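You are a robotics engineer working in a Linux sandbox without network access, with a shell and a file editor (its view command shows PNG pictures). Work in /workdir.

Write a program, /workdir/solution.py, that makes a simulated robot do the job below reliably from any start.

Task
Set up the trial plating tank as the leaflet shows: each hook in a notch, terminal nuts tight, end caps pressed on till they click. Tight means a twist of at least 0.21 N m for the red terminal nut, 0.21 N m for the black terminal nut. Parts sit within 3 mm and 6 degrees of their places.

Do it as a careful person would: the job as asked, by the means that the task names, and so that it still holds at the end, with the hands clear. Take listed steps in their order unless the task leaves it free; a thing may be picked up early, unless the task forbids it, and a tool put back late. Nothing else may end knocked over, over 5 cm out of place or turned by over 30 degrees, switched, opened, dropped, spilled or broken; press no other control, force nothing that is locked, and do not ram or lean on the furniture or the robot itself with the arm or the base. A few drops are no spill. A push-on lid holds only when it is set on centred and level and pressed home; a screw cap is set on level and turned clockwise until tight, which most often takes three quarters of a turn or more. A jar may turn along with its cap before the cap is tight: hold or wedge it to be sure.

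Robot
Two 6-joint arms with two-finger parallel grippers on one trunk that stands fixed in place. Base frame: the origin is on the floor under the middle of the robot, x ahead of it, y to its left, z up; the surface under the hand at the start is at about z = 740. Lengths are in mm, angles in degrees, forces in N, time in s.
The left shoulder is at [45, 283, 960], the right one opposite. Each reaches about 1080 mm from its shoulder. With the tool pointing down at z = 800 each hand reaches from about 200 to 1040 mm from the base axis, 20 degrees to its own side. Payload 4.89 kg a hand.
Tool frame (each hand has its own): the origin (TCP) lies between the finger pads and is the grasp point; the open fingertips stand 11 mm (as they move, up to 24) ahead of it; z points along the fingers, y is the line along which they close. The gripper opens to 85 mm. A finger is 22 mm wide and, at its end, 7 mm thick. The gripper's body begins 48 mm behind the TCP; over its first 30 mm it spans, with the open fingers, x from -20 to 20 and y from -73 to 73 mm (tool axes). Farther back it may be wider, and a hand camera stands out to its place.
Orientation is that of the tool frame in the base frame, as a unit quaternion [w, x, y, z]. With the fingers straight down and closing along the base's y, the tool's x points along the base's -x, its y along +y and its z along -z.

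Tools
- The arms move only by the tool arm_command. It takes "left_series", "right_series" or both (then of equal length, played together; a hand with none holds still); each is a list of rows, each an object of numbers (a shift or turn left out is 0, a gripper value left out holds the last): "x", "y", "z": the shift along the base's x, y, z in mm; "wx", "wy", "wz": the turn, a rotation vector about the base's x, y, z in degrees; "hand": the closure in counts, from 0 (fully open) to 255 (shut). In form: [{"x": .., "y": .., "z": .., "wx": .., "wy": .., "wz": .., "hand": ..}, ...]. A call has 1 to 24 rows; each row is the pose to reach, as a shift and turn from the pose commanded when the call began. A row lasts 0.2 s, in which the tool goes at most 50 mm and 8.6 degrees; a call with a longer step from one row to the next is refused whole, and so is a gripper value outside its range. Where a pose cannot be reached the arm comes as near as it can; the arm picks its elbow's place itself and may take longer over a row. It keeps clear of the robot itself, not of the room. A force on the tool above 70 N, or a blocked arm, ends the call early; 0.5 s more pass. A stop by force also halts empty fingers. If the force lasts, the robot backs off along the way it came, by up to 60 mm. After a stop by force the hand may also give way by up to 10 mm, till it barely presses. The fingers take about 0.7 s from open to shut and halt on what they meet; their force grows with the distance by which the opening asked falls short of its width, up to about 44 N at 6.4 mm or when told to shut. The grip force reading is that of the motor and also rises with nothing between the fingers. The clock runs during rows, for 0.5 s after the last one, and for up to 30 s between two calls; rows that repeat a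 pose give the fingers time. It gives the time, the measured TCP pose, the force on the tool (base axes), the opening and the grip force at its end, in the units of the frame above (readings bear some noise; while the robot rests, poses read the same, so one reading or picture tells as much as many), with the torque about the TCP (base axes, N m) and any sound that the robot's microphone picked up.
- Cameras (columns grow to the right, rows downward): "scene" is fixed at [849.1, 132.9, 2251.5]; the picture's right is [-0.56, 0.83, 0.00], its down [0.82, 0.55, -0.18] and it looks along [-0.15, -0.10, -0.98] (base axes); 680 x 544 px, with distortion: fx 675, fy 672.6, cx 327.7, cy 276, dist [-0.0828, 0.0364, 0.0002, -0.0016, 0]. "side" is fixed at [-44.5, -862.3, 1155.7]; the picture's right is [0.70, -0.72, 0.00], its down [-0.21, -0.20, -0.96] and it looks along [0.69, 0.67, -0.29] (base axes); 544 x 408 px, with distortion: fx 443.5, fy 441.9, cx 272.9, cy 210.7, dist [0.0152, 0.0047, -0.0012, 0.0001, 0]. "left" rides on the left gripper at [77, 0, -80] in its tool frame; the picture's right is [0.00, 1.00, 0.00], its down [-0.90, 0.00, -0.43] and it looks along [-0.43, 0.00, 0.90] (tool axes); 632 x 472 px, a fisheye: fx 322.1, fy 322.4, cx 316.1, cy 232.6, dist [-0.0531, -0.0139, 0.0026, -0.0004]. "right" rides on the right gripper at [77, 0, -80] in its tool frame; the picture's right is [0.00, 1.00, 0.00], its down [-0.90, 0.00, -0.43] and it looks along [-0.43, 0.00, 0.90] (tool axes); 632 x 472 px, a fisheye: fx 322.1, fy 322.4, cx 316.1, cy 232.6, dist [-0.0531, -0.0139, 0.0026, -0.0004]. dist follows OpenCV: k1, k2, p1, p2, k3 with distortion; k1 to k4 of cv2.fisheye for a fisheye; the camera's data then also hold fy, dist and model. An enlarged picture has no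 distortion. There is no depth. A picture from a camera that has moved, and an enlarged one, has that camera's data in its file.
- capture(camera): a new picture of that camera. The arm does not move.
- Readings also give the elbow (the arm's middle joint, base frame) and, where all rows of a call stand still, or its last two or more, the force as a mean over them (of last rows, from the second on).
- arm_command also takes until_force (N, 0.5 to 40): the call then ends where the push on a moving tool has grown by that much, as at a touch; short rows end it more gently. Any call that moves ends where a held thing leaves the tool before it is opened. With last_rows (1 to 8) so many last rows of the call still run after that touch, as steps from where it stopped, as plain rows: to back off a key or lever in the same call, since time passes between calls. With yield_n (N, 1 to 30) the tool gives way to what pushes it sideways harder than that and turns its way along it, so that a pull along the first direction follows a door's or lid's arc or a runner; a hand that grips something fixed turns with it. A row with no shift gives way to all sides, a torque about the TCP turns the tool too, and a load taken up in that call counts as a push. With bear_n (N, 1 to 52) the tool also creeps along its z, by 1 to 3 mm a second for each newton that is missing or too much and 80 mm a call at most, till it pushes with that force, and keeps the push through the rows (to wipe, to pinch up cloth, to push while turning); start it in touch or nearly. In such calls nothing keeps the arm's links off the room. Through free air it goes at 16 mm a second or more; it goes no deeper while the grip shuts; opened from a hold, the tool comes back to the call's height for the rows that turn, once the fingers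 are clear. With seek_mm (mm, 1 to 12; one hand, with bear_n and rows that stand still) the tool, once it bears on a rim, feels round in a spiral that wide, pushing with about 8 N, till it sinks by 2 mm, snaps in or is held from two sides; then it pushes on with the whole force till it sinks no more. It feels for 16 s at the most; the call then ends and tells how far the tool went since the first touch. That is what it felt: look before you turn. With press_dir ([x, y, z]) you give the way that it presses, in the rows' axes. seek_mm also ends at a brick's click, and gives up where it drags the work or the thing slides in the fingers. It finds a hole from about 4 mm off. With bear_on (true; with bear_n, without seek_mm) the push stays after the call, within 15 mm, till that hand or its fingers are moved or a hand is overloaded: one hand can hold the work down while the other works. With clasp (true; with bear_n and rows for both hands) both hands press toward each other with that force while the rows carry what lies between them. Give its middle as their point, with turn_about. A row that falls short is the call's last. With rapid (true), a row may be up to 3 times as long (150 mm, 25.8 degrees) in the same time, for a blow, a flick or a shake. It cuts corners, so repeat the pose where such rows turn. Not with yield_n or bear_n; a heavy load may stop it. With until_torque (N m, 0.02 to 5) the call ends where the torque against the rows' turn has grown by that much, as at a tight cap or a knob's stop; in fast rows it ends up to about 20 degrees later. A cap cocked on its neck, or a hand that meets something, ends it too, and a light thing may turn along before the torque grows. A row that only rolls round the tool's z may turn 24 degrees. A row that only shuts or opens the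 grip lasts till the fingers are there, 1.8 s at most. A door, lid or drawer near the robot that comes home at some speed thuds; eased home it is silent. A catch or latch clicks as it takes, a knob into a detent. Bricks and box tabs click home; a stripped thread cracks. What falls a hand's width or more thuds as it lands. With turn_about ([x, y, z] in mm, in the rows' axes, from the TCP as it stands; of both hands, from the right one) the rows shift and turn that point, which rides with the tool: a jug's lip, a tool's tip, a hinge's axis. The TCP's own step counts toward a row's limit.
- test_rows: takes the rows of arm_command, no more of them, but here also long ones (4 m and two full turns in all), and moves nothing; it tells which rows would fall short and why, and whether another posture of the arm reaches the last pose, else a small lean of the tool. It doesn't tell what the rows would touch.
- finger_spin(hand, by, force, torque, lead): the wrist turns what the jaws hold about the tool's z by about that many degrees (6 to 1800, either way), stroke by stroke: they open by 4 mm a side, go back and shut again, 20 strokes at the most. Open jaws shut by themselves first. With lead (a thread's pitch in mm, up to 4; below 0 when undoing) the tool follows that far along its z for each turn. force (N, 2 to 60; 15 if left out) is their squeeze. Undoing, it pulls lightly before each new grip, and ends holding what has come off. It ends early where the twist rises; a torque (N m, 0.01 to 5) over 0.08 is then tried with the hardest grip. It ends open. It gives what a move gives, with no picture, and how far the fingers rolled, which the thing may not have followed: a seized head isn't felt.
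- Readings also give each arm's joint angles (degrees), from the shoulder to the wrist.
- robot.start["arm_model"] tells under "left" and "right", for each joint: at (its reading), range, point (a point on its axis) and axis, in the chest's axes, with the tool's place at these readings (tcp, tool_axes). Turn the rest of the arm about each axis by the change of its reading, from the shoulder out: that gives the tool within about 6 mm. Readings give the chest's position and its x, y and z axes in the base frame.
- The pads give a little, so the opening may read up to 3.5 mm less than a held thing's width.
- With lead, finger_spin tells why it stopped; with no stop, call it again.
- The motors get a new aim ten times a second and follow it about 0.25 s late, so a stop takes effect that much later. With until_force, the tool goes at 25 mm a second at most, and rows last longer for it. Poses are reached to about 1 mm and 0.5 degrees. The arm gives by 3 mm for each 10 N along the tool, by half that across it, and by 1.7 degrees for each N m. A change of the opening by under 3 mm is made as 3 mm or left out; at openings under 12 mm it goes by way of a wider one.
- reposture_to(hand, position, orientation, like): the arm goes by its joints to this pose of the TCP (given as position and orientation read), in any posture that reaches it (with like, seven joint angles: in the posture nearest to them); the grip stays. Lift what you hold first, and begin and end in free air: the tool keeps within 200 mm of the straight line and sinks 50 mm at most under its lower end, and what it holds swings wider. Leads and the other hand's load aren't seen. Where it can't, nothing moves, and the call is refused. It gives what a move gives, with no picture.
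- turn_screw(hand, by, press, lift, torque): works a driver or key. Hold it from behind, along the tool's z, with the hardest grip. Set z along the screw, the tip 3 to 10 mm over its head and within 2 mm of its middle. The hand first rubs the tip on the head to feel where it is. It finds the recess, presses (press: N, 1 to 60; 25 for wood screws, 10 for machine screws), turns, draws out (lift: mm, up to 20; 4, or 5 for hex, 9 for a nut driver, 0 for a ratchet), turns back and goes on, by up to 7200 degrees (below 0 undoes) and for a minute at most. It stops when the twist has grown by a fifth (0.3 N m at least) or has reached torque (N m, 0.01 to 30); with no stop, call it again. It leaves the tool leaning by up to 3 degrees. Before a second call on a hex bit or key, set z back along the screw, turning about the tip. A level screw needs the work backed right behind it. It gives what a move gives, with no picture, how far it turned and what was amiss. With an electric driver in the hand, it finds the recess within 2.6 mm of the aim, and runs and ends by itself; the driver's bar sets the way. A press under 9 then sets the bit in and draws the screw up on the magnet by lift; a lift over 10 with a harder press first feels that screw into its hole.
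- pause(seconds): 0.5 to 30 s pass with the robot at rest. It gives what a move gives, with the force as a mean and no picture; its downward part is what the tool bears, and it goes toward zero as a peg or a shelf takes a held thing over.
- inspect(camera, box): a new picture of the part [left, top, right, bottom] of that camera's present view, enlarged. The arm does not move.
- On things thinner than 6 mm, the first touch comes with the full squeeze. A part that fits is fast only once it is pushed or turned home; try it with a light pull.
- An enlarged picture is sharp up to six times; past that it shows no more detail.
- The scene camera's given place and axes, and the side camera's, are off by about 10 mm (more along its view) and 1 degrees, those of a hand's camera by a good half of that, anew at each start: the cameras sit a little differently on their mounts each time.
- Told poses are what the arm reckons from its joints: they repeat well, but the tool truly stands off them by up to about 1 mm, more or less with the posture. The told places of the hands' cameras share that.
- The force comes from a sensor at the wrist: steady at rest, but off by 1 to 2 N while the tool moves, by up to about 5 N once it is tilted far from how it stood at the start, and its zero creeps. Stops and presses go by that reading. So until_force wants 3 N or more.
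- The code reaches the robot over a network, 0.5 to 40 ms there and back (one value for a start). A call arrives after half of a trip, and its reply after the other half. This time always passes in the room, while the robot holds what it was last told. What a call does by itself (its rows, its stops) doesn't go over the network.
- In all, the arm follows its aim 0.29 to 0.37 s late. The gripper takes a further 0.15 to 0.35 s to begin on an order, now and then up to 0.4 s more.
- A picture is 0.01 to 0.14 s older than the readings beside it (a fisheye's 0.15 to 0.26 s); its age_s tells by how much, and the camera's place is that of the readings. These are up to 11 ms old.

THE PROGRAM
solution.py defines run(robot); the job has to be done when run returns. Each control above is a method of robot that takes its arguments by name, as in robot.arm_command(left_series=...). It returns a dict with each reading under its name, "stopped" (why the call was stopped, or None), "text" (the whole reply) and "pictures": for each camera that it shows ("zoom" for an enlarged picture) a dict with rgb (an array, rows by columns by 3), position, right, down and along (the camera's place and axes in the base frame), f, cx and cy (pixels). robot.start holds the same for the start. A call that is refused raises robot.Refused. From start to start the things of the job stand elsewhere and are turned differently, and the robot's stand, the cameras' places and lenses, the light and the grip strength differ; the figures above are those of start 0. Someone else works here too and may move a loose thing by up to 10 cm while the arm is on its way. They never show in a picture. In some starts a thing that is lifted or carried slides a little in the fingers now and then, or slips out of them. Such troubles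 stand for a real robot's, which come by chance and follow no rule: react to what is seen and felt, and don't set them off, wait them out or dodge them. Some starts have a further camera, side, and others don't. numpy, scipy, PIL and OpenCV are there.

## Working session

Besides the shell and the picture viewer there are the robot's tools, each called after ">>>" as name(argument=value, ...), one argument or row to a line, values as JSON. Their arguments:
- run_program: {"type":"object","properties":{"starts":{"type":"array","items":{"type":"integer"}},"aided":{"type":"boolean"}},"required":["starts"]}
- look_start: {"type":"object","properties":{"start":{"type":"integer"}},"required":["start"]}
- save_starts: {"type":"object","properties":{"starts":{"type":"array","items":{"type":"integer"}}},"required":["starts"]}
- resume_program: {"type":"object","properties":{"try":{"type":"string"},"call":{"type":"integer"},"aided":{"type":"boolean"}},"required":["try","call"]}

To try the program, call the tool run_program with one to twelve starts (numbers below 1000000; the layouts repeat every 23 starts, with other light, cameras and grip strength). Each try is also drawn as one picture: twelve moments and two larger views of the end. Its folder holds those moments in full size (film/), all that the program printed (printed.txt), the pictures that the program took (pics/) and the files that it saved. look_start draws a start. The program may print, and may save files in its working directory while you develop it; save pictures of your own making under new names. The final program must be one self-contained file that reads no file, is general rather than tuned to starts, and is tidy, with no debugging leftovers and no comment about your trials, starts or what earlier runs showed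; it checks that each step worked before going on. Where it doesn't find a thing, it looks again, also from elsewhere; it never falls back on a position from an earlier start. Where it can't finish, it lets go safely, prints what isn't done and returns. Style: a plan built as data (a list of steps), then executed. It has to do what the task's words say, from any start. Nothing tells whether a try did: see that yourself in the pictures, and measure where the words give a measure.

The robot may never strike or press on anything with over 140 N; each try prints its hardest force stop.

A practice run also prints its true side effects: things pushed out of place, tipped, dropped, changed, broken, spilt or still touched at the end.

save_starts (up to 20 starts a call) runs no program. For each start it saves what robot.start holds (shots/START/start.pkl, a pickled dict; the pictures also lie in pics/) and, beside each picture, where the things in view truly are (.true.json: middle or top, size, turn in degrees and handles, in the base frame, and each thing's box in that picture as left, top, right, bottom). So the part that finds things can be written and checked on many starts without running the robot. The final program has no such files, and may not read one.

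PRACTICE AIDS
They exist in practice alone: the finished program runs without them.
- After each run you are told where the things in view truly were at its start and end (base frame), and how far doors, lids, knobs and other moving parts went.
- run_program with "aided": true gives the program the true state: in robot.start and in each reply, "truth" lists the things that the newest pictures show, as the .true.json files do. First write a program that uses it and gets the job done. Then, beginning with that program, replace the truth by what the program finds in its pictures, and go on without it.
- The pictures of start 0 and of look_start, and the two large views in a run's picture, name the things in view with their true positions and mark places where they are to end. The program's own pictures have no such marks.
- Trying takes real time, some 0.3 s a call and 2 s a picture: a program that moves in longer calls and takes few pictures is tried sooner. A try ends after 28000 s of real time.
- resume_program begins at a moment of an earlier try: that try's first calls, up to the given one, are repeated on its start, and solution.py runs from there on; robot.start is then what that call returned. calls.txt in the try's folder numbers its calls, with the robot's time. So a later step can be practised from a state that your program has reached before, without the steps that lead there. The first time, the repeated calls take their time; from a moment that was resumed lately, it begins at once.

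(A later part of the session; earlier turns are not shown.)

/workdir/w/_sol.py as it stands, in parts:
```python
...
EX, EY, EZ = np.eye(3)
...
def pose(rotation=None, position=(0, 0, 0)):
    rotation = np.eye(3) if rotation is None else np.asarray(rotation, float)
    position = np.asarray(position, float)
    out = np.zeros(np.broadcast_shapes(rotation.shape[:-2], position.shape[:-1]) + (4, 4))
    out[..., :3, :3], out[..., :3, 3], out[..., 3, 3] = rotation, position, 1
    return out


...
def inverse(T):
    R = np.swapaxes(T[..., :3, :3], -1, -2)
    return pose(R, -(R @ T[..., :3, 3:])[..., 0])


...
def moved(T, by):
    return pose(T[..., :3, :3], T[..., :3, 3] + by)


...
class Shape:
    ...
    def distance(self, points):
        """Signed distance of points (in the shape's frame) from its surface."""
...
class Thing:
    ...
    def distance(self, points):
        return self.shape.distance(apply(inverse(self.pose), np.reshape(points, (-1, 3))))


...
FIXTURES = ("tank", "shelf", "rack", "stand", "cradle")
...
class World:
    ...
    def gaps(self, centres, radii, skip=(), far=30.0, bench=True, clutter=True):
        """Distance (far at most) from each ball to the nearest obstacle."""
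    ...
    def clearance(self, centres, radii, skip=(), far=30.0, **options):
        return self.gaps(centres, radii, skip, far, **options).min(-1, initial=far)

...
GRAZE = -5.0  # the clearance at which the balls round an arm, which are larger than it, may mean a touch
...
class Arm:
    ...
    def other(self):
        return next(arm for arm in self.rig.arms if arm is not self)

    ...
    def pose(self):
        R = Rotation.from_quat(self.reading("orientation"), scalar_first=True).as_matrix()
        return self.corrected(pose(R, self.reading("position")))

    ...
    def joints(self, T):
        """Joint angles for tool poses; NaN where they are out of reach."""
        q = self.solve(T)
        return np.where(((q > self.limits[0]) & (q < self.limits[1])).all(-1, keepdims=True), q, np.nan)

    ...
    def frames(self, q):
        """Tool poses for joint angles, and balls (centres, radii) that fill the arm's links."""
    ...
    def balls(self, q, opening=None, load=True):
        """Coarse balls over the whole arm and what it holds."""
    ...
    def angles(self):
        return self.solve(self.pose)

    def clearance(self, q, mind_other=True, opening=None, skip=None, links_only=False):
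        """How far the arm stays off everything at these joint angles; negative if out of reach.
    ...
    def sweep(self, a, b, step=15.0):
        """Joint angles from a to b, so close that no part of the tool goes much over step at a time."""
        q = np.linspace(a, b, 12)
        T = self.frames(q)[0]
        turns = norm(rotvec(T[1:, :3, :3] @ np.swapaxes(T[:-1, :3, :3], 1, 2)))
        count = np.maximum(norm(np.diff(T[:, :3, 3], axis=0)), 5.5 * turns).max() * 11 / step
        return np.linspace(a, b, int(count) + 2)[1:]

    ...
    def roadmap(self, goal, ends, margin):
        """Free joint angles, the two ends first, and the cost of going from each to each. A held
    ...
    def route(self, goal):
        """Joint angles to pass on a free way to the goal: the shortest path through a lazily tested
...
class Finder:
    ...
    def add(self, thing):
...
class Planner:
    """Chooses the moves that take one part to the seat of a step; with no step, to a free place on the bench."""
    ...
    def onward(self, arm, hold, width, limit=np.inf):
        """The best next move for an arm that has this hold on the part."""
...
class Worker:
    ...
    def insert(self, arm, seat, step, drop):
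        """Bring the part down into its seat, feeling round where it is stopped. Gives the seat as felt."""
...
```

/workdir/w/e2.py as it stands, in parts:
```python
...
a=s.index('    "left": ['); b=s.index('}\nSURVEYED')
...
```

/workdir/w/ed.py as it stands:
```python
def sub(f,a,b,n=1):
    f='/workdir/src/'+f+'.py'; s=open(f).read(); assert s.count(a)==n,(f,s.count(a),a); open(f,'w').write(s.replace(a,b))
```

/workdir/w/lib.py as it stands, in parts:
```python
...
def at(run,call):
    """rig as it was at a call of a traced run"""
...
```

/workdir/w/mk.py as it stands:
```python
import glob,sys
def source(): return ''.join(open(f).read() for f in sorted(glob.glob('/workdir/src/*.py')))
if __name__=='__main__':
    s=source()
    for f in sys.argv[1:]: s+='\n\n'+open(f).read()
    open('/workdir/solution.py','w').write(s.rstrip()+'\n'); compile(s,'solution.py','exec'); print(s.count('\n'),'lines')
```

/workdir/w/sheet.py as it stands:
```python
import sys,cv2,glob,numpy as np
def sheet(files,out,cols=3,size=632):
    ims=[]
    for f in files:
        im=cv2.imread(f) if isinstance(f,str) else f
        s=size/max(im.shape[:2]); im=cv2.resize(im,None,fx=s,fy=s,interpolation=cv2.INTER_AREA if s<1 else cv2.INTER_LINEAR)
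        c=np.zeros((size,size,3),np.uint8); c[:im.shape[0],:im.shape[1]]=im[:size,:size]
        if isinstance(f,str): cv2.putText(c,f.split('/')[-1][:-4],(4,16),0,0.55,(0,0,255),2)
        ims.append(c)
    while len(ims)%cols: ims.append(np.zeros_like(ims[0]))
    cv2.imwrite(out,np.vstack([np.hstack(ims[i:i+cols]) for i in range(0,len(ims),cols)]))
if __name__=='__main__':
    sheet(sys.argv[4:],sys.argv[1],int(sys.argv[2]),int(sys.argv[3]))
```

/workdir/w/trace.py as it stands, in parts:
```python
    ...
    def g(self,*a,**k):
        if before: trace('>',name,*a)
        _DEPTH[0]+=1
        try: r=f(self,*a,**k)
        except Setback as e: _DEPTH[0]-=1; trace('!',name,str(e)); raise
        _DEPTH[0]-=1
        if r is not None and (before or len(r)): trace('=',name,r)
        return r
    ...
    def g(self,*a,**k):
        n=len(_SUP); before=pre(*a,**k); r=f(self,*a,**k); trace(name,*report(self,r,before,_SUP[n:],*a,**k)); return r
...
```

```bash
cd /workdir; cat src/80_work.py
```

```text
# ---------------------------------------------------------------------------------------------
# Carrying the moves out
# ---------------------------------------------------------------------------------------------

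MOVES_PER_STEP = 40
NUT_TORQUE, NUT_PITCH = 0.3, 1.25
ENTERED = {"red nut": 11.5, "black nut": 11.5, "cap": 5.5, "panel": 3.5, "anode": 3.5}


def probes(kind, height):
    """Sideways shifts to try when a part is stopped at a height over its seat."""
    if kind in HANGERS:
        return np.outer((0, 1, -1, 2, -2), 1.2 * EY if height > 9 else 2 * EX)
    return np.vstack([0 * EZ, 1.5 * compass(90), 2.7 * compass(60, 30)])


class Worker:
    def __init__(self, rig, scout):
        self.rig, self.scout, self.world = rig, scout, rig.world
        self.inspector, self.dead_ends, self.hitches, self.unseated = Inspector(rig, scout), 0, 0, 0
        self.actions = {"pick": self.pick, "draw": self.pick, "pass": self.hand_over, "rest": self.put_down,
                        "seat": self.seat, "slide": self.slide}

    @property
    def carrier(self):
        return next((arm for arm in self.rig.arms if arm.held), None)

    @property
    def displaced(self):
        return [thing for thing in self.world.things if thing.home is not None]

    @property
    def baffled(self):
        """Have so many moves failed that things are hardly as they are thought to be?"""
        return self.hitches >= 4

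    @cached_property
    def cramped(self):
        return [part for part in self.world.loose if hemmed_in(self.rig, part)]

    def done(self, step):
        if step is CLEAR:
            return not any(part in self.world.things and not part.rests for part in self.cramped)
        return not self.displaced if step is TIDY else any(thing.seat is step for thing in self.world.things)

    def do(self, step):
        """Make moves until a step is done, and any before it that have come undone. A move that
        fails is mistrusted from then on."""
        trouble, self.dead_ends, self.hitches, moves = "too many moves", 0, 0, 0
        while moves < MOVES_PER_STEP + 8 * self.unseated:
            move, moves = NO_MOVE, moves + 1
            try:
                self.mind_load()
                if self.done(step) and not self.carrier:
                    return
                due = next(one for one in PLAN if one is step or one.kind and not self.done(one))
                move = centring(self.rig, uncovering(self.rig, self.next_move(due)))
                if move.action:
                    self.actions[move.action](move, due)
                elif due is TIDY:
                    return
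            except Setback as setback:
                trouble = setback
                if move.action:
                    move.part.failed.append(move.hold)
                    dropped = self.carrier and not self.carrier.holds
                    self.hitches += 0 if dropped else 2 if move.action == "seat" else 1
        if step.kind:
            raise Impasse(f"{step.label}: {trouble}")

    def next_move(self, step):
        arm = self.carrier
        if arm:
            due = arm.held.kind == step.kind and not self.done(step)
            seats = arm.firm and due and not (self.world.strays or self.baffled)
            return Planner(self.rig, arm.held, step if seats else None).onward(arm, inverse(arm.grip), arm.width)
        if step is CLEAR:
            part = next(part for part in self.cramped if part in self.world.things and not part.rests)
            move = making_room(self.rig, part)
            if not move.action or len(part.failed) > 5:
                self.cramped.remove(part)
            return move
        if step is TIDY:
            return cheapest(returning(self.rig, fixture) for fixture in self.displaced)
        if self.baffled:
            self.hitches = 0
            self.scout.take_stock(step.place)
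        parts = [part for part in self.world.loose if part.kind == step.kind]
        for part in parts:
            if part.kind not in SMALL and self.inspector.sits(part.pose, step):
                part.seat = step
                return NO_MOVE
        if self.world.strays:
            parts = self.world.strays
            best = cheapest(fishing(self.rig, part, step) for part in parts)
        else:
            best = cheapest(Planner(self.rig, part, step).picking() for part in parts)
            if best.cost > COSTLY:
                best = next((move for move in (making_room(self.rig, part) for part in parts) if move.action), best)
        if not best.action:
            self.look_again(step.kind, parts)
        return best

    def look_again(self, kind, parts):
        """No move was found: see if the parts and the clutter lie otherwise than thought, or find further parts."""
        self.dead_ends += 1
        if self.dead_ends > 4:
            raise Impasse(f"no {kind} can be got at" if parts else f"no further {kind} was found")
        for part in parts:
            self.scout.confirm(part)
        if kind in self.scout.missing():
            self.scout.search(kind, self.world.tank.middle)
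        elif self.dead_ends > 1:
            self.scout.note_clutter(Finder(self.world, self.scout.overview(50)))

    def mind_load(self):
        """Notice a part that has slipped, and look for it if it has left the fingers."""
        arm = self.carrier
        if arm and not arm.holds:
            part, arm.held, arm.snagged = arm.load, None, False
            arm.back_off()
            arm.reopen(WIDE_OPEN)
            self.scout.search(part.kind, part.middle)
        elif arm and abs(arm.opening - arm.width) > 4:
            arm.width, arm.firm = round(arm.opening), False
        elif arm and arm.snagged:
            self.lift_clear(arm)

    def wind_up(self):
        """Put down what is in hand, put back what was slid aside, and take the hands away."""
        self.do(TIDY)
        if self.carrier:
            with suppress(Setback):
                self.carrier.creep(moved(self.carrier.pose, -400 * EZ), 4)
            with suppress(Setback):
                self.let_go(self.carrier, GAPE)
        for arm in 2 * self.rig.arms:
            arm.park()

    # --- taking hold and letting go

    def approach(self, move):
        move.arm.other.park()
        move.arm.reopen(move.width + move.gape)
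        move.arm.travel(move.part.pose @ move.hold @ shift(z=-STAND_OFF))

    def take(self, move, T):
        """Go in from the stand-off and close the fingers on the part at its pose, or come out again.
        The fingers reach further as they close, so they must not bear on anything then."""
        arm, tool = move.arm, T @ move.hold
        arm.settle(tool @ shift(z=-STAND_OFF))
        idle, left = arm.push, arm.creep(tool, 8, 4)
        if (arm.creep(tool, 4, 1) if 1 < left < 8 else left) < 2.5:
            if arm.push > idle + 1.8:
                arm.follow([arm.pose @ shift(z=-1.2)])
            arm.spread(0)
            if (1 if move.skewed else move.width - 3.5) < arm.opening < move.width + 3:
                arm.width = round(arm.opening) if move.skewed else move.width
                return
            arm.spread(move.width + move.gape)
        arm.creep(tool @ shift(z=-STAND_OFF), 15)
        raise Setback(f"the fingers did not get hold of the {move.part.kind}")

    def note_grip(self, move, T):
        """The part that was at this pose is now held, midway between the pads."""
        arm = move.arm
        arm.held, arm.grip, arm.firm = move.part, inverse(arm.pose) @ T, not move.skewed
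        arm.grip[1, 3] = inverse(move.hold)[1, 3]

    def let_go(self, arm, gape):
        """Open the fingers and draw them back. Gives the part, which stays where it is."""
        part, arm.held, arm.claims = arm.held, None, []
        part.pose = arm.pose @ arm.grip
        self.world.things.append(part)
        arm.spread(arm.width + gape)
        arm.back_off()
        return part

    def regauge(self, arm, arms=None, guesses=()):
        """Measure the grip afresh. Tells whether it is as the last move was planned for."""
        before = arm.load.pose
        views = self.inspector.pictures(arms or self.inspector.post_watcher(arm), arm.load)
        if not self.inspector.gauge(arm, views, guesses):
            arm.firm = False
            return False
        return alike(before, arm.load.pose)

    # --- the moves

    def pick(self, move, step):
        arm, part = move.arm, move.part
        self.approach(move)
        if not self.inspector.sight(arm, part) and not part.confirmed:
            part.confirmed = self.scout.confirm(part)
            if not (part.confirmed and alike(part.pose, move.pose, 8, 180)):
                self.scout.mind_rack(move.pose[:3, 3])
            return
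        part.confirmed = False
        if not alike(part.pose, move.pose, 5, 12):
            return
        try:
            self.take(move, part.pose)
            self.draw_out(move, step)
        except Setback:
            if not arm.held:
                self.scout.mind_rack(part.middle)
                self.scout.confirm(part)
            raise
        if arm.held and move.action == "draw":
            self.let_go(arm, move.gape).failed.append(move.hold)
            self.scout.confirm(part)
        elif arm.held and (move.skewed or not self.inspector.unshifted(arm)):
            self.regauge(arm, guesses=[arm.load.pose @ squared(move.hold, arm.width)])
            if part.kind in BARS and differ(part.pose, arm.load.pose)[1] > 10:
                self.lift_clear(arm)

    def lift_clear(self, arm):
        """A bar that has swung in the fingers may lean on its far end: raise it till it hangs."""
        arm.snagged = False
        arm.other.park()
        arm.travel(moved(arm.pose, 120 * EZ))
        self.regauge(arm)

    def draw_out(self, move, step):
        """Take the gripped part along its way out; if it sticks, put it back. A cap that sticks on
        its peg is fast, and a nut that sticks on its post has only to be tightened."""
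        arm, part = move.arm, move.part
        self.world.things.remove(part)
        self.note_grip(move, part.pose)
        if part.seat:
            self.unfasten(arm)
        way = [arm.pose]
        for corner in moved(way[0], move.way_out):
            if arm.creep(corner, 12) > 4:
                for T in way[::-1]:
                    arm.creep(T, 8)
                fast = part.kind in SMALL and part.kind == step.kind and self.inspector.on_post(part, step)
                if fast and part.kind in NUTS:
                    self.tighten(arm, part.pose, 0)
                self.let_go(arm, GAPE if fast else move.gape)
                if not fast:
                    raise Setback(f"the {part.kind} did not come free")
                part.pose, part.seat = self.world.tank.pose @ shift(*step.place), step
                return
            way.append(corner)

    def unfasten(self, arm):
        """Free the gripped part of its seat: a cap is pulled off and a nut unscrewed."""
        arm.held.seat, self.unseated = None, min(self.unseated + 1, 30)
        if arm.held.kind == "cap":
            arm.creep(moved(arm.pose, 25 * EZ), 40, 2)
        for _ in range(4 if arm.held.kind in NUTS else 0):
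            self.rig.call("finger_spin", hand=arm.name, by=-1050, force=40, torque=1, lead=-NUT_PITCH)
            if arm.opening < arm.width + 1:
                break
        arm.spread(0)

    def hand_over(self, move, _step):
        taker, giver = move.arm, move.arm.other
        taker.reopen(move.width + GAPE)
        giver.travel(move.pose @ inverse(giver.grip))
        taker.travel(move.pose @ move.hold @ shift(z=-STAND_OFF))
        if self.regauge(giver, [giver, taker]):
            T = giver.load.pose
            self.take(move, T)
            self.note_grip(move, T)
            giver.held = None
            giver.spread(giver.width + GAPE)
            giver.back_off()

    def put_down(self, move, _step):
        arm = move.arm
        arm.other.park()
        arm.travel(moved(move.pose, 60 * EZ) @ move.hold)
        if arm.firm and not self.inspector.unshifted(arm) and not self.regauge(arm):
            return
        arm.other.park()
        if arm.creep(moved(move.pose, 10 * EZ) @ move.hold, 5) < 3:
            arm.creep(moved(move.pose, -6 * EZ) @ move.hold, 4, 1.5)
        part = self.let_go(arm, GAPE)
        part.failed, part.rests = [], part.rests + 1
        self.scout.confirm(part)

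    def slide(self, move, step):
        arm, fixture = move.arm, move.part
        self.approach(move)
        try:
            self.take(move, fixture.pose)
            grip = inverse(arm.pose) @ fixture.pose
            fixture.home = fixture.pose if fixture.home is None else fixture.home
            with suppress(Setback):
                arm.creep(move.pose @ inverse(grip), 40 if fixture.kind == "tank" else 25, 4)
            arm.relax()
            self.world.carry(fixture, pose(fixture.pose[:3, :3], [*(arm.pose @ grip)[:2, 3], fixture.pose[2, 3]]))
            arm.spread(move.width + move.gape)
            arm.back_off()
        finally:
            self.scout.relocate(fixture)
        if alike(fixture.pose, fixture.home, *IN_PLACE):
            fixture.home = None
        for part in self.world.loose:
            wanted = part.kind == step.kind or step is CLEAR and part in self.cramped
            if wanted and fixture.distance(part.middle)[0] < 160:
                self.scout.confirm(part)

    def seat(self, move, step):
        arm, spot = move.arm, move.pose[:3, 3]
        hover, tool = moved(move.pose, (step.entry + HOVER) * EZ), move.pose @ move.hold
        arm.travel(hover @ move.hold)
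        self.rig.heard, rolls = "", tool @ turn(EZ, np.arange(0, 360 if step.kind in NUTS else 1, 60))
        arm.claims = [*rolls[arm.reaches(rolls)], tool @ shift(z=-STAND_OFF), moved(tool, step.entry / 2 * EZ)]
        try:
            arms = self.inspector.post_watcher(arm, spot)
            seat = self.aim(arm, arms, move.pose, step)
            if seat is not None and step.kind in HANGERS:
                for height in (step.entry, 27):
                    arm.creep(moved(seat, height * EZ + 5 * seat[:3, 1]) @ inverse(arm.grip), 6)
                seat = self.aim(arm, arms, move.pose, step)
            if seat is not None:
                seat = self.insert(arm, seat @ shift(y=-0.5 * (step.kind in HANGERS)), step, move.drop)
                self.finish(arm, arms, seat, move.pose, step)
        finally:
            arm.claims = []
            if arm.held and arm.holds and arm.load.pose[2, 3] < hover[2, 3] - 10:
                arm.creep(moved(arm.pose, (hover[2, 3] - arm.load.pose[2, 3]) * EZ), 15)

    # --- seating

    def aim(self, arm, arms, seat, step):
        """Measure the part in hand and its seat. Gives the pose that this arm has to bring the
        part to, or None if things have shifted so that the move must be planned anew."""
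        tank, before = self.world.tank, arm.load.pose
        views = self.inspector.pictures(arms, arm.load, seat[:3, 3])
        drift = self.inspector.align(views, self.inspector.base(step), seat[:3, 3])
        if drift is None:
            self.scout.relocate(tank)
            self.scout.mind_rack()
            return None
        if differ(drift @ seat, seat)[0] > 3:
            self.world.carry(tank, drift @ tank.pose)
            return None
        arm.firm = self.inspector.gauge(arm, views)
        if not (arm.firm and alike(before, arm.load.pose)):
            return None
        if step.kind in SMALL and not self.inspector.verify(self.inspector.bar_at(step), views):
            return None
        if step.kind in SMALL:
            arm.grip = pose(frame(-EZ, arm.grip[:3, 0]), arm.grip[:3, 3])
        return drift @ seat

    def lower(self, arm, seat, step, drop):
        """Let the part straight down over a seat till it touches. Gives its height then."""
        hold, heights, bottom = inverse(arm.grip), [arm.load.pose[2, 3] - seat[2, 3]], drop or -2.5
        arm.settle(moved(seat, heights[0] * EZ) @ hold)
        while heights[-1] > bottom:
            near = heights[-1] < 24 or step.kind in INSTRUMENTS and -22 < heights[-1] - step.entry < 8
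            heights.append(max(bottom, heights[-1] - (1.5 if near else 5)))
        arm.feel(moved(seat, np.outer(heights, EZ)) @ hold, 5)
        return arm.load.pose[2, 3] - seat[2, 3]

    def insert(self, arm, seat, step, drop):
        """Bring the part down into its seat, feeling round where it is stopped. Gives the seat as felt."""
        height, entered = self.lower(arm, seat, step, drop), max(ENTERED.get(step.kind, 6), drop + 1.5)
        while height > entered:
            for aside in probes(step.kind, height):
                arm.line(moved(arm.pose, (seat[2, 3] + height + 4 - arm.load.pose[2, 3]) * EZ))
                reached = self.lower(arm, seat @ shift(*aside), step, drop)
                if reached < max(height - 3, entered):
                    seat, height = seat @ shift(*aside), reached
                    break
            else:
                arm.creep(moved(arm.pose, 30 * EZ), 15)
                raise Setback(f"the {step.kind} does not go into its seat")
        return seat

    def finish(self, arm, arms, felt, seat, step):
        """Fasten the part if need be, let go of it and check it."""
        if step.kind in NUTS:
            self.tighten(arm, felt, 1200)
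        part = self.let_go(arm, GAPE if step.kind in NUTS else 10)
        if step.kind == "cap" and not self.press_home(arm, felt):
            self.scout.confirm(part)
            raise Setback("the cap did not click")
        part.pose, part.seat, part.failed = seat, step, []
        if step.kind not in SMALL:
            self.inspector.verify(part, self.inspector.pictures(arms, part, seat[:3, 3]))

    def tighten(self, arm, seat, least):
        """Screw the nut down till the twist is reached, with the tool on the post's axis from the
        second stroke on. If that takes less than the least turn, it is cocked and is taken off again."""
        turn_made = 0
        for by in (150, 1050, 1050, 1050, 1050):
            reply = self.rig.call("finger_spin", hand=arm.name, by=by, force=20, torque=NUT_TORQUE, lead=NUT_PITCH)
            turn_made, tight = turn_made + reply["fingers rolled"], "torque asked for" in (reply["stopped"] or "")
            if tight or arm.opening < 2:
                break
            arm.settle(pose(arm.pose[:3, :3], [*seat[:2, 3], arm.pose[2, 3]]), 0.6)
        if not tight:
            self.scout.confirm(self.let_go(arm, GAPE))
            raise Setback("the nut did not get tight")
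        if turn_made < least:
            self.rig.call("finger_spin", hand=arm.name, by=-turn_made - 360, force=30, lead=-NUT_PITCH)
            raise Setback("the nut went on askew")

    def press_home(self, arm, seat):
        """Press on the cap with the shut fingertips. Tells whether it has clicked."""
        above = arm.pose
        top = pose(above[:3, :3], seat[:3, 3] + EZ * (SHAPES["cap"].bounds[1, 2] + finger_reach(0)))
        arm.spread(0)
        arm.creep(moved(top, 7 * EZ), 5)
        for force in (28, 40):
            arm.creep(moved(top, -16 * EZ), force, 1)
            arm.follow(between(arm.pose, moved(arm.pose, 5 * EZ)))
            if "snap" in self.rig.heard:
                break
        arm.follow(between(arm.pose, above, 30))
        return "snap" in self.rig.heard
```

```bash
cd /workdir; export OMP_NUM_THREADS=1 OPENBLAS_NUM_THREADS=1; cat w/tr.py; python3 w/tr.py '032_start120' | cut -c1-200 | grep -n -i -E "no free way|step|rest" | head -60
```

```text
"""tr.py run [from-step [to-step]]: compact trace; only unusual values unless -v"""
import sys,re,glob
v='-v' in sys.argv; a=[x for x in sys.argv[1:] if x!='-v']
lo,hi=(int(a[1]) if len(a)>1 else -3),(int(a[2]) if len(a)>2 else int(a[1]) if len(a)>1 else 99)
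for d in sorted(glob.glob('/workdir/runs/'+a[0])):
  out=[]; step=-1; last=None
  for line in open(d+'/trace.txt'):
    m=re.match(r'\s*(\d+) c(\d+) +(.*)',line)
    if not m: out.append('\n'+line.rstrip()[:150]); continue
    t,c,r=m.groups(); r=r.replace(', ',','); w=r.split()
    if w[0]=='STEP': step=int(w[1])
    if not lo<=step<=hi: continue
    nums=lambda s:[float(x) for x in re.findall(r'-?\d+\.?\d*',s)]
    if w[0]=='STEP': s=f'\n#{step}@{t}' if v else f' #{step}'
    elif v: s=(f'\n c{c} ' if w[0] in '>!' else ' | ')+re.sub(r' (front|back|middle|black|cathode|heater in|thermometer in|air pipe in|panel at|whatever).*$','',r if w[0]!='>' else r[:2]+r[2:].split(' ',1)[0]+' '+r[r.index(' ',2)+1:] if ' ' in r[2:] else r) if w[0]=='>' and ' at[' not in r else (f'\n c{c} ' if w[0] in '>!' else ' | ')+re.sub(r'(at\[.*?\]( drop\d)?( narrow)?).*',r'\1',r)
    elif w[0]=='>':
        s={'pick':' k','hand_over':'h','put_down':'r','seat':'s','slide':' SLIDE','confirm':'(cf','comb':'(comb)','search':'(SEARCH)','relocate':'(reloc)','review':' review','look_again':'(AGAIN)'}[w[1]]
        if w[1]=='slide': s+=w[3]
    elif w[0]=='=': s=(')' if w[2]=='True' else ' no)') if w[1]=='confirm' else f'[{" ".join(w[2:])}]' if w[1]=='find' and step>=0 else ''
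    elif w[0]=='!': s=f'<c{c} {" ".join(w[2:])[:110]}>'
    elif w[0] in('sight','unshifted'): s='' if w[1]=='True' and float(w[2])>0.42 else f'<{w[0][:5]} {w[1][0]} {w[2]} {w[-1]}>'
    elif w[0]=='gauge':
        n=nums(w[4]); s='' if w[1]=='2' and float(w[3])>0.45 and max(map(abs,n[:3]))<2 and max(map(abs,n[3:]))<3.5 else f'<g{" ".join(w[1:])}>'
    elif w[0]=='align': s='' if float(w[1])>0.45 and w[2]!='None' and max(map(abs,nums(w[2])))<2.6 else f'<al {w[1]} {w[2]}>'
    elif w[0]=='shows_seated': n=nums(w[3]) if len(w)>4 else [9]; s='' if w[1]=='True' and float(w[2])>0.45 and max(map(abs,n[:3]))<1.8 else f'<ss {" ".join(w[1:])}>'
    elif w[0]=='lower': s=f'{float(w[1]):.0f},'
    elif w[0]=='spin': s=''
    elif w[0]=='touch': s='' if w[1] in('28','4') else f'<t{w[1]}:{float(w[2]):.0f}>'
    elif w[0]=='tighten': s='T'
    elif w[0]=='STOPPED': s='' if 'torque asked' in r else f'<c{c} {r[8:150]}>'
    elif w[0]=='HEARD': s='*' if w[1]=='snap' else f'<{r}>'
    elif w[0]=='END': s=f' END@{t}'
    elif w[0]=='missing': s='' if w[1]=='{}' else r
    else: s=f'<{r}>'
    if s!=last or len(s)<6: out.append(s)
    last=s
  out=[o for o in out if 'left the tool' not in o and 'HEARD thud' not in o]
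  out=[re.sub(r'<LOAD \w+ 0\.\d+ \S+ <[a-z ]+ (\[.*?\]).*',r'<DROP\1>',o) for o in out]
  out=[re.sub(r'^\[\[<([a-z ]+) (\[.*?\]) z\[.*?,.*?,(.*?)\] s(\S+?)>\]\]$',r'[\1\2z\3 s\4]',o) for o in out]
  txt=re.sub(r'( #\d+){4,}(?= #| END| review)',' ..',''.join(out))
  print(d.split('/')[-1],txt[:7000])
1:032_start120 (cf)(cf)(cf)(cf)(cf)(cf) #-2 #-1 #0 ks0, #1 ks6, #2 ks-0, #3 ks1, #4 ks0, #5 k(cf) ks0, #6 ks10,T #7 ks8,T #8 kr<c452 no free way for the right arm>r<c452 no free way for the right arm>r<
```

```bash
cd /workdir; export OMP_NUM_THREADS=1 OPENBLAS_NUM_THREADS=1; python3 w/lib.py; python3 w/tr.py '032_start120' 8 8 -v | cut -c1-260 | awk 'NR<8 || NR>52' | head -40
cat > w/q34.py <<'E'
from lib import *
rig=at('032_start120',452); arm=[a for a in rig.arms if a.held][0]; w=rig.world
q=arm.angles; print(q, arm.pose[:3,3], arm.pose[:3,2], arm.clearance(q[None]))
c,r=arm.balls(q[None]); g=w.gaps(c,r)[0]; g2=w.gaps(c,r,clutter=False)[0]
for i in np.argsort(g)[:8]: print(i,c[0,i],r[i],g[i],g2[i])
for t in w.things:
    if t.kind in FIXTURES or t.kind=='shelf': print(t.kind,t.middle)
E
cd w; python3 q34.py
```

```text
032_start120 
#8@1120
 c438 > pick pick red nut r c11.1 w27 tip[-1,-4,15] rel105 tilt21 at[995,-558,754] | sight True 0.49 [0.1,0.2,-0.6] n34 | unshifted True 0.50 26.60 n35
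 c452 > put_down rest red nut r c9.1 w27 tip[-1,-4,15] rel105 tilt15 at[364,1,754]
 c452 ! put_down no free way for the right arm
 c452 > put_down rest red nut r c9.1 w27 tip[-1,-4,15] rel105 tilt15 at[436,174,754]
 c452 ! put_down no free way for the right arm
 c452 ! put_down no free way for the right arm
 c452 > put_down rest red nut r c9.1 w27 tip[-1,-4,15] rel105 tilt15 at[386,-1,754]
 c452 ! put_down no free way for the right arm
 c452 > put_down rest red nut r c9.1 w27 tip[-1,-4,15] rel105 tilt15 at[365,-5,754]
 c452 ! put_down no free way for the right arm
 c452 > put_down rest red nut r c9.1 w27 tip[-1,-4,15] rel105 tilt15 at[380,-10,754] | unshifted True 0.49 26.60 n36 | touch 4 6.28
 c461 > confirm <red nut [375,0,755] z[-0.42,0.91,0.0] s0.64> | = confirm True
 c476 > relocate <tank [626,-68,811] z[-0.0,0.0,1.0] s0.67>
 c492 > relocate <rack [662,-375,798] z[-0.0,0.0,1.0] s0.63>
 c507 > confirm <panel [810,-323,744] z[0.96,0.17,0.23] s0.64> False | = confirm True
 c516 > confirm <panel [597,-306,747] z[-0.22,0.97,0.14] s0.63> False | = confirm True
 c525 > confirm <panel [382,-376,744] z[-0.71,-0.66,0.23] s0.61> False | = confirm True
 c534 > confirm <anode [559,-372,745] z[-0.02,0.98,0.22] s0.77> False | = confirm True
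 c543 > confirm <anode [724,-545,744] z[0.9,-0.37,0.22] s0.79> False | = confirm True
 c552 > confirm <anode [800,-487,745] z[0.21,-0.95,0.21] s0.76> False | = confirm True
 c561 > confirm <anode [444,-260,745] z[-0.27,0.94,0.22] s0.71> False | = confirm True
 c570 > confirm <cap [388,-177,749] z[0.01,-0.0,1.0] s0.66> False | = confirm True
 c579 > confirm <cap [504,-360,749] z[0.01,0.0,1.0] s0.64> False | = confirm True
 c588 > confirm <cap [524,-283,749] z[0.0,0.01,1.0] s0.62> False | = confirm True
 c597 > confirm <red nut [372,-1,752] z[-0.44,0.9,-0.01] s0.59> False | = confirm True
 c606 > pick pick red nut l c5.3 w27 tip[0,-5,19] rel135 tilt45 at[376,-11,753] | sight True 0.55 [-0.4,0.2,-0.4] n37 | unshifted True 0.66 28.10 n38
 c620 > hand_over pass red nut r c3.6 w27 tip[0,0,7] rel0 tilt72 at[506,158,907] | gauge 2 0.67 0.67 [-0.0,-0.5,0.3,0.2,-0.4,0.0] n39
 c635 > seat seat red nut r c0.0 w27 tip[0,0,6] rel0 tilt1 at[650,-194,873] | align 0.58 [0.4,-1.1] [[0.7,-0.1]] | gauge 2 0.51 0.51 [0.2,-0.0,-0.0,0.4,-0.7,0.0] n40 | align 0.61 [0.7,-1.1] [[0.1,-0.1]] | shows_seated True 0.62 [-0.9,0.3,-0.4,-0.1,-0.3,0.3] n4
[-15.07  65.26  40.33 126.34  93.57 -36.94] [1000.87 -550.67  842.04] [ 0.33 -0.15 -0.93] [9.24]
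50 [1009.69 -527.43  939.9 ] 16.0 9.240447998046875 9.240447998046875
23 [1017.02 -568.35  831.41] 9.0 9.335250854492188 9.335250854492188
30 [1005.26 -583.62  876.94] 20.0 9.91455078125 9.91455078125
131 [1019.52 -563.82  823.43] 3.0 12.858810424804688 12.858810424804688
24 [1013.12 -566.52  842.61] 9.0 13.193679809570312 13.193679809570312
130 [1018.93 -562.1   830.23] 3.0 13.426162719726562 13.426162719726562
132 [1018.91 -562.11  816.63] 3.0 13.495834350585938 13.495834350585938
107 [1018.68 -564.12  823.43] 3.0 13.708236694335938 13.708236694335938
tank [626.36 -68.27 811.27]
shelf [1007.77  -69.34 1490.31]
rack [ 661.59 -374.65  797.57]
stand [601.85 339.82 795.06]
cradle [672.73 174.95 747.17]
```

```bash
cd /workdir/w; export OMP_NUM_THREADS=1 OPENBLAS_NUM_THREADS=1; grep -n "shelf" ../src/15_models.py ../src/55_detect.py ../src/60_scout.py | head -20
cat > q34.py <<'E'
from lib import *
rig=at('032_start120',452); arm=[a for a in rig.arms if a.held][0]; w=rig.world
print(arm.other.pose[:3,3], arm.other.parked)
mv=Planner(rig,arm.held,None).onward(arm,inverse(arm.grip),arm.width); print(mv.action,mv.pose[:3,3])
goal=moved(mv.pose,60*EZ)@mv.hold; print(arm.joints(goal),arm.clearance(arm.joints(goal)[None]))
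ends=np.array([arm.angles,arm.joints(goal)])
for margin in (6.5,1.5):
    nodes,cost=arm.roadmap(goal,ends,margin); print(len(nodes))
    for e in (0,1):
        ok=[k for k in range(2,len(nodes)) if arm.clearance(arm.sweep(nodes[e],nodes[k])).min()>=margin]
        print(e,ok); 
        if e==0: print(arm.frames(nodes[ok])[0][:,:3,3].round())
for k in range(3):
    t=time.time()
    try: p=arm.route(goal); print(arm.frames(p)[0][:,:3,3].round().tolist())
    except Setback as e: print(e)
    print(time.time()-t)
for t in w.things:
    c,r=arm.balls(arm.angles[None]); d=(t.distance(c[0])-r).min()
    if d<60: print(t.kind,t.middle,d)
E
python3 q34.py
```

```text
../src/15_models.py:60:    "shelf": Shape([box((0, 200), 215, (86, 99)), *(box((0, 200), (s * 201, s * 215), (0, 86)) for s in SIDES)],
../src/15_models.py:76:FIXTURES = ("tank", "shelf", "rack", "stand", "cradle")
../src/55_detect.py:247:            facing = (poses[:, 0, 0] > 0.8) | (kind != "shelf")
../src/55_detect.py:355:        if thing.kind == "shelf":
../src/60_scout.py:120:        tall = tall[world.distance(plumb, world.all("shelf", "leaflet")).min(1) > 20]
../src/60_scout.py:145:        world, things = self.world, self.world.without(*self.world.all("shelf", "leaflet"))
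../src/60_scout.py:166:        for shelf in self.world.all("shelf"):
../src/60_scout.py:167:            under = apply(inverse(shelf.pose), cells)
[ 399.97  560.36 1129.68] True
rest [364.04   0.9  754.4 ]
[ 43.82  19.08 123.55 152.62 101.17  47.6 ] [30.]
104
0 [2, 3, 5, 6, 8, 9, 10, 11, 12, 14, 15, 16, 17, 23, 24, 25, 26, 27, 28, 29, 34, 35, 36, 37, 48, 49, 50, 78, 79, 80, 81, 83, 88, 89, 94, 95]
[[ 400. -500. 1130.]
 [ 400. -250. 1130.]
 [ 550. -500. 1130.]
 [ 550. -250. 1130.]
 [ 901. -551.  842.]
 [1001. -551.  882.]
 [ 901. -551.  882.]
 [1001. -551.  942.]
 [ 901. -551.  942.]
 [ 901. -551. 1042.]
 [ 801. -551. 1142.]
 [ 985. -543.  889.]
 [ 959. -531.  963.]
 [ 440. -252.  959.]
 [ 600. -254.  959.]
 [ 760. -256.  959.]
 [ 971. -499.  842.]
 [ 941. -551.  842.]
 [ 963. -447.  842.]
 [ 893. -532.  842.]
 [ 971. -499.  829.]
 [ 941. -551.  829.]
 [ 963. -447.  829.]
 [ 893. -532.  829.]
 [ 441. -256.  960.]
 [ 601. -258.  960.]
 [ 761. -260.  960.]
 [ 678. -379.  937.]
 [ 674. -300. 1322.]
 [ 928. -540.  896.]
 [ 753. -399. 1407.]
 [ 797. -558. 1256.]
 [ 779. -332. 1314.]
 [ 669. -790. 1381.]
 [ 897. -547.  833.]
 [ 938. -371.  910.]]
1 [2, 3, 4, 5, 6, 7, 18, 21, 23, 30, 32, 33, 38, 39, 40, 41, 42, 43, 46, 48, 51, 52, 53, 54, 55, 56, 57, 58, 59, 60, 61, 62, 63, 64, 66, 67, 68, 69, 70, 71, 72, 73, 74, 75, 76, 77, 79, 81, 82, 84, 85, 86, 87, 88, 91, 96, 97, 98, 99, 100, 101, 102]
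155
0 [2, 3, 5, 6, 8, 9, 10, 11, 12, 14, 15, 16, 17, 23, 24, 25, 26, 27, 28, 29, 34, 35, 36, 37, 38, 39, 40, 41, 42, 43, 44, 45, 46, 47, 48, 49, 50, 51, 52, 53, 54, 55, 66, 67, 68, 128, 129, 133, 135, 137, 139, 140, 143, 144, 146, 147, 148]
[[ 400. -500. 1130.]
 [ 400. -250. 1130.]
 [ 550. -500. 1130.]
 [ 550. -250. 1130.]
 [ 901. -551.  842.]
 [1001. -551.  882.]
 [ 901. -551.  882.]
 [1001. -551.  942.]
 [ 901. -551.  942.]
 [ 901. -551. 1042.]
 [ 801. -551. 1142.]
 [ 985. -543.  889.]
 [ 959. -531.  963.]
 [ 440. -252.  959.]
 [ 600. -254.  959.]
 [ 760. -256.  959.]
 [ 971. -499.  842.]
 [ 941. -551.  842.]
 [ 963. -447.  842.]
 [ 893. -532.  842.]
 [ 971. -499.  829.]
 [ 941. -551.  829.]
 [ 963. -447.  829.]
 [ 893. -532.  829.]
 [ 991. -546.  853.]
 [ 996. -505.  838.]
 [ 996. -539.  845.]
 [ 975. -559.  898.]
 [ 983. -487.  882.]
 [ 997. -500.  894.]
 [ 991. -541.  917.]
 [1000. -546.  902.]
 [1005. -523.  854.]
 [1007. -562.  805.]
 [ 988. -546.  925.]
 [ 995. -534.  920.]
 [ 966. -578.  916.]
 [ 994. -563.  875.]
 [ 977. -504.  828.]
 [ 996. -539.  868.]
 [ 973. -581.  887.]
 [ 965. -528.  819.]
 [ 441. -256.  960.]
 [ 601. -258.  960.]
 [ 761. -260.  960.]
 [ 910. -539. 1053.]
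 [ 588. -129. 1461.]
 [ 322.  -20. 1300.]
 [ 812. -571. 1240.]
 [ 849. -335.  901.]
 [ 674. -227. 1156.]
 [ 688. -244. 1070.]
 [ 817. -748. 1147.]
 [ 584. -138. 1413.]
 [ 868. -612.  915.]
 [ 940. -665. 1155.]
 [ 984. -605. 1118.]]
1 [2, 3, 4, 5, 6, 7, 18, 21, 23, 30, 32, 33, 56, 57, 58, 59, 60, 61, 62, 64, 66, 69, 70, 71, 72, 73, 74, 75, 76, 77, 78, 79, 80, 82, 84, 86, 87, 88, 89, 90, 91, 92, 93, 94, 95, 96, 97, 98, 99, 100, 101, 102, 103, 104, 105, 106, 107, 108, 109, 110, 111, 112, 113, 114, 115, 116, 117, 118, 119, 120, 121, 122, 123, 124, 125, 126, 129, 130, 131, 133, 134, 136, 138, 139, 140, 141, 142, 144, 145, 149, 150, 151, 152, 153, 154]
no free way for the right arm
11.057780027389526
[[1001.0, -551.0, 842.0], [893.0, -532.0, 829.0], [488.0, -575.0, 855.0], [441.0, -256.0, 830.0], [373.0, 0.0, 834.0]]
3.9882495403289795
no free way for the right arm
10.536725282669067
shelf [1007.77  -69.34 1490.31] 9.240463256835938
```

```bash
cd /workdir/w; export OMP_NUM_THREADS=1 OPENBLAS_NUM_THREADS=1
cat > q35.py <<'E'
from lib import *
rig=at('032_start120',452); arm=[a for a in rig.arms if a.held][0]; w=rig.world
mv=Planner(rig,arm.held,None).onward(arm,inverse(arm.grip),arm.width)
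goal=moved(mv.pose,60*EZ)@mv.hold
ends=np.array([arm.angles,arm.joints(goal)])
def search(margin,mode):
    (nodes,cost),free=arm.roadmap(goal,ends,margin),set(); c0=cost.copy()
    if mode=='toll': cost+=3000
    for it in range(3000):
        length,before=dijkstra(cost,indices=0,return_predecessors=True)
        if not np.isfinite(length[1]): return it,None
        path=[1]
        while path[0]: path.insert(0,before[path[0]])
        for a,b in zip(path,path[1:]):
            if (a,b) not in free and arm.clearance(arm.sweep(nodes[a],nodes[b])).min()<margin:
                cost[a,b]=cost[b,a]=np.inf
                if mode=='blame':
                    for n in (a,b):
                        if n>1: cost[n]*=1.03; cost[:,n]*=1.03
                break
            free.add((a,b))
        else: return it,round(sum(c0[a,b] for a,b in zip(path,path[1:]))),arm.frames(nodes[path])[0][:,:3,3].round().tolist()
for mode in ('plain','toll','blame'):
  for margin in (7.7,6.5,3.5,1.5):
    t=time.time(); print(mode,margin,search(margin,mode),round(time.time()-t,1))
E
python3 q35.py
```

```text
plain 7.7 (893, 497, [[1001.0, -551.0, 842.0], [963.0, -447.0, 829.0], [678.0, -379.0, 937.0], [455.0, -16.0, 937.0], [373.0, 0.0, 834.0]]) 11.0
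plain 6.5 (374, 384, [[1001.0, -551.0, 842.0], [893.0, -532.0, 829.0], [461.0, -750.0, 903.0], [441.0, -256.0, 830.0], [373.0, 0.0, 834.0]]) 5.5
plain 3.5 (1492, 424, [[1001.0, -551.0, 842.0], [893.0, -532.0, 829.0], [600.0, -254.0, 959.0], [440.0, -252.0, 829.0], [373.0, 0.0, 834.0]]) 20.8
plain 1.5 (1536, 424, [[1001.0, -551.0, 842.0], [893.0, -532.0, 829.0], [600.0, -254.0, 959.0], [440.0, -252.0, 829.0], [373.0, 0.0, 834.0]]) 20.6
toll 7.7 (71, 675, [[1001.0, -551.0, 842.0], [440.0, -252.0, 959.0], [373.0, 0.0, 834.0]]) 1.2
toll 6.5 (77, 675, [[1001.0, -551.0, 842.0], [440.0, -252.0, 959.0], [373.0, 0.0, 834.0]]) 1.3
toll 3.5 (117, 675, [[1001.0, -551.0, 842.0], [440.0, -252.0, 959.0], [373.0, 0.0, 834.0]]) 2.3
toll 1.5 (120, 675, [[1001.0, -551.0, 842.0], [440.0, -252.0, 959.0], [373.0, 0.0, 834.0]]) 2.3
blame 7.7 (320, 675, [[1001.0, -551.0, 842.0], [440.0, -252.0, 959.0], [373.0, 0.0, 834.0]]) 4.3
blame 6.5 (318, 675, [[1001.0, -551.0, 842.0], [440.0, -252.0, 959.0], [373.0, 0.0, 834.0]]) 4.4
blame 3.5 (471, 554, [[1001.0, -551.0, 842.0], [601.0, -258.0, 960.0], [376.0, -36.0, 880.0], [373.0, 0.0, 834.0]]) 6.7
blame 1.5 (563, 675, [[1001.0, -551.0, 842.0], [440.0, -252.0, 959.0], [373.0, 0.0, 834.0]]) 7.8
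```

```bash
cd /workdir/w; export OMP_NUM_THREADS=1 OPENBLAS_NUM_THREADS=1; cp -r ../src ../src_ctx14; grep -n "\.route(" ../src/*.py
cat > e1.py <<'E'
from ed import sub
sub('40_arm','''        roadmap. Only the first leg may be as tight as the place where the arm stands."""''','''        roadmap, or at last one of few legs. Only the first leg may be as tight as the place where
        the arm stands."""''')
sub('40_arm','''        for margin in np.minimum((20, 8, 5, 3), np.clip(here, GRAZE, there)) - 1.5:
            (nodes, cost), free = self.roadmap(goal, ends, margin), set()
            for _ in range(200):
                length, before = dijkstra(cost, indices=0, return_predecessors=True)
''','''        for wanted, toll in ((20, 0), (8, 0), (5, 0), (3, 0), (5, 3000)):
            margin = min(wanted, np.clip(here, GRAZE, there)) - 1.5
            (nodes, cost), free = self.roadmap(goal, ends, margin), set()
            for _ in range(200):
                length, before = dijkstra(cost + toll, indices=0, return_predecessors=True)
''')
E
python3 e1.py; python3 lib.py
cat > q35.py <<'E'
from lib import *
rig=at('032_start120',452); arm=[a for a in rig.arms if a.held][0]; w=rig.world
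mv=Planner(rig,arm.held,None).onward(arm,inverse(arm.grip),arm.width)
goal=moved(mv.pose,60*EZ)@mv.hold
for k in range(4):
    t=time.time()
    try: p=arm.route(goal); print(arm.frames(p)[0][:,:3,3].round().tolist())
    except Setback as e: print(e)
    print(time.time()-t)
E
python3 q35.py
```

```text
../src/40_arm.py:300:        self.go_by(self.route(goal))
../src/40_arm.py:329:                self.go_by(self.route(self.home))
[[1001.0, -551.0, 842.0], [440.0, -252.0, 959.0], [373.0, 0.0, 834.0]]
12.247929811477661
[[1001.0, -551.0, 842.0], [440.0, -252.0, 959.0], [373.0, 0.0, 834.0]]
13.260606050491333
[[1001.0, -551.0, 842.0], [440.0, -252.0, 959.0], [373.0, 0.0, 834.0]]
11.514912128448486
[[1001.0, -551.0, 842.0], [440.0, -252.0, 959.0], [373.0, 0.0, 834.0]]
11.03308391571045
```

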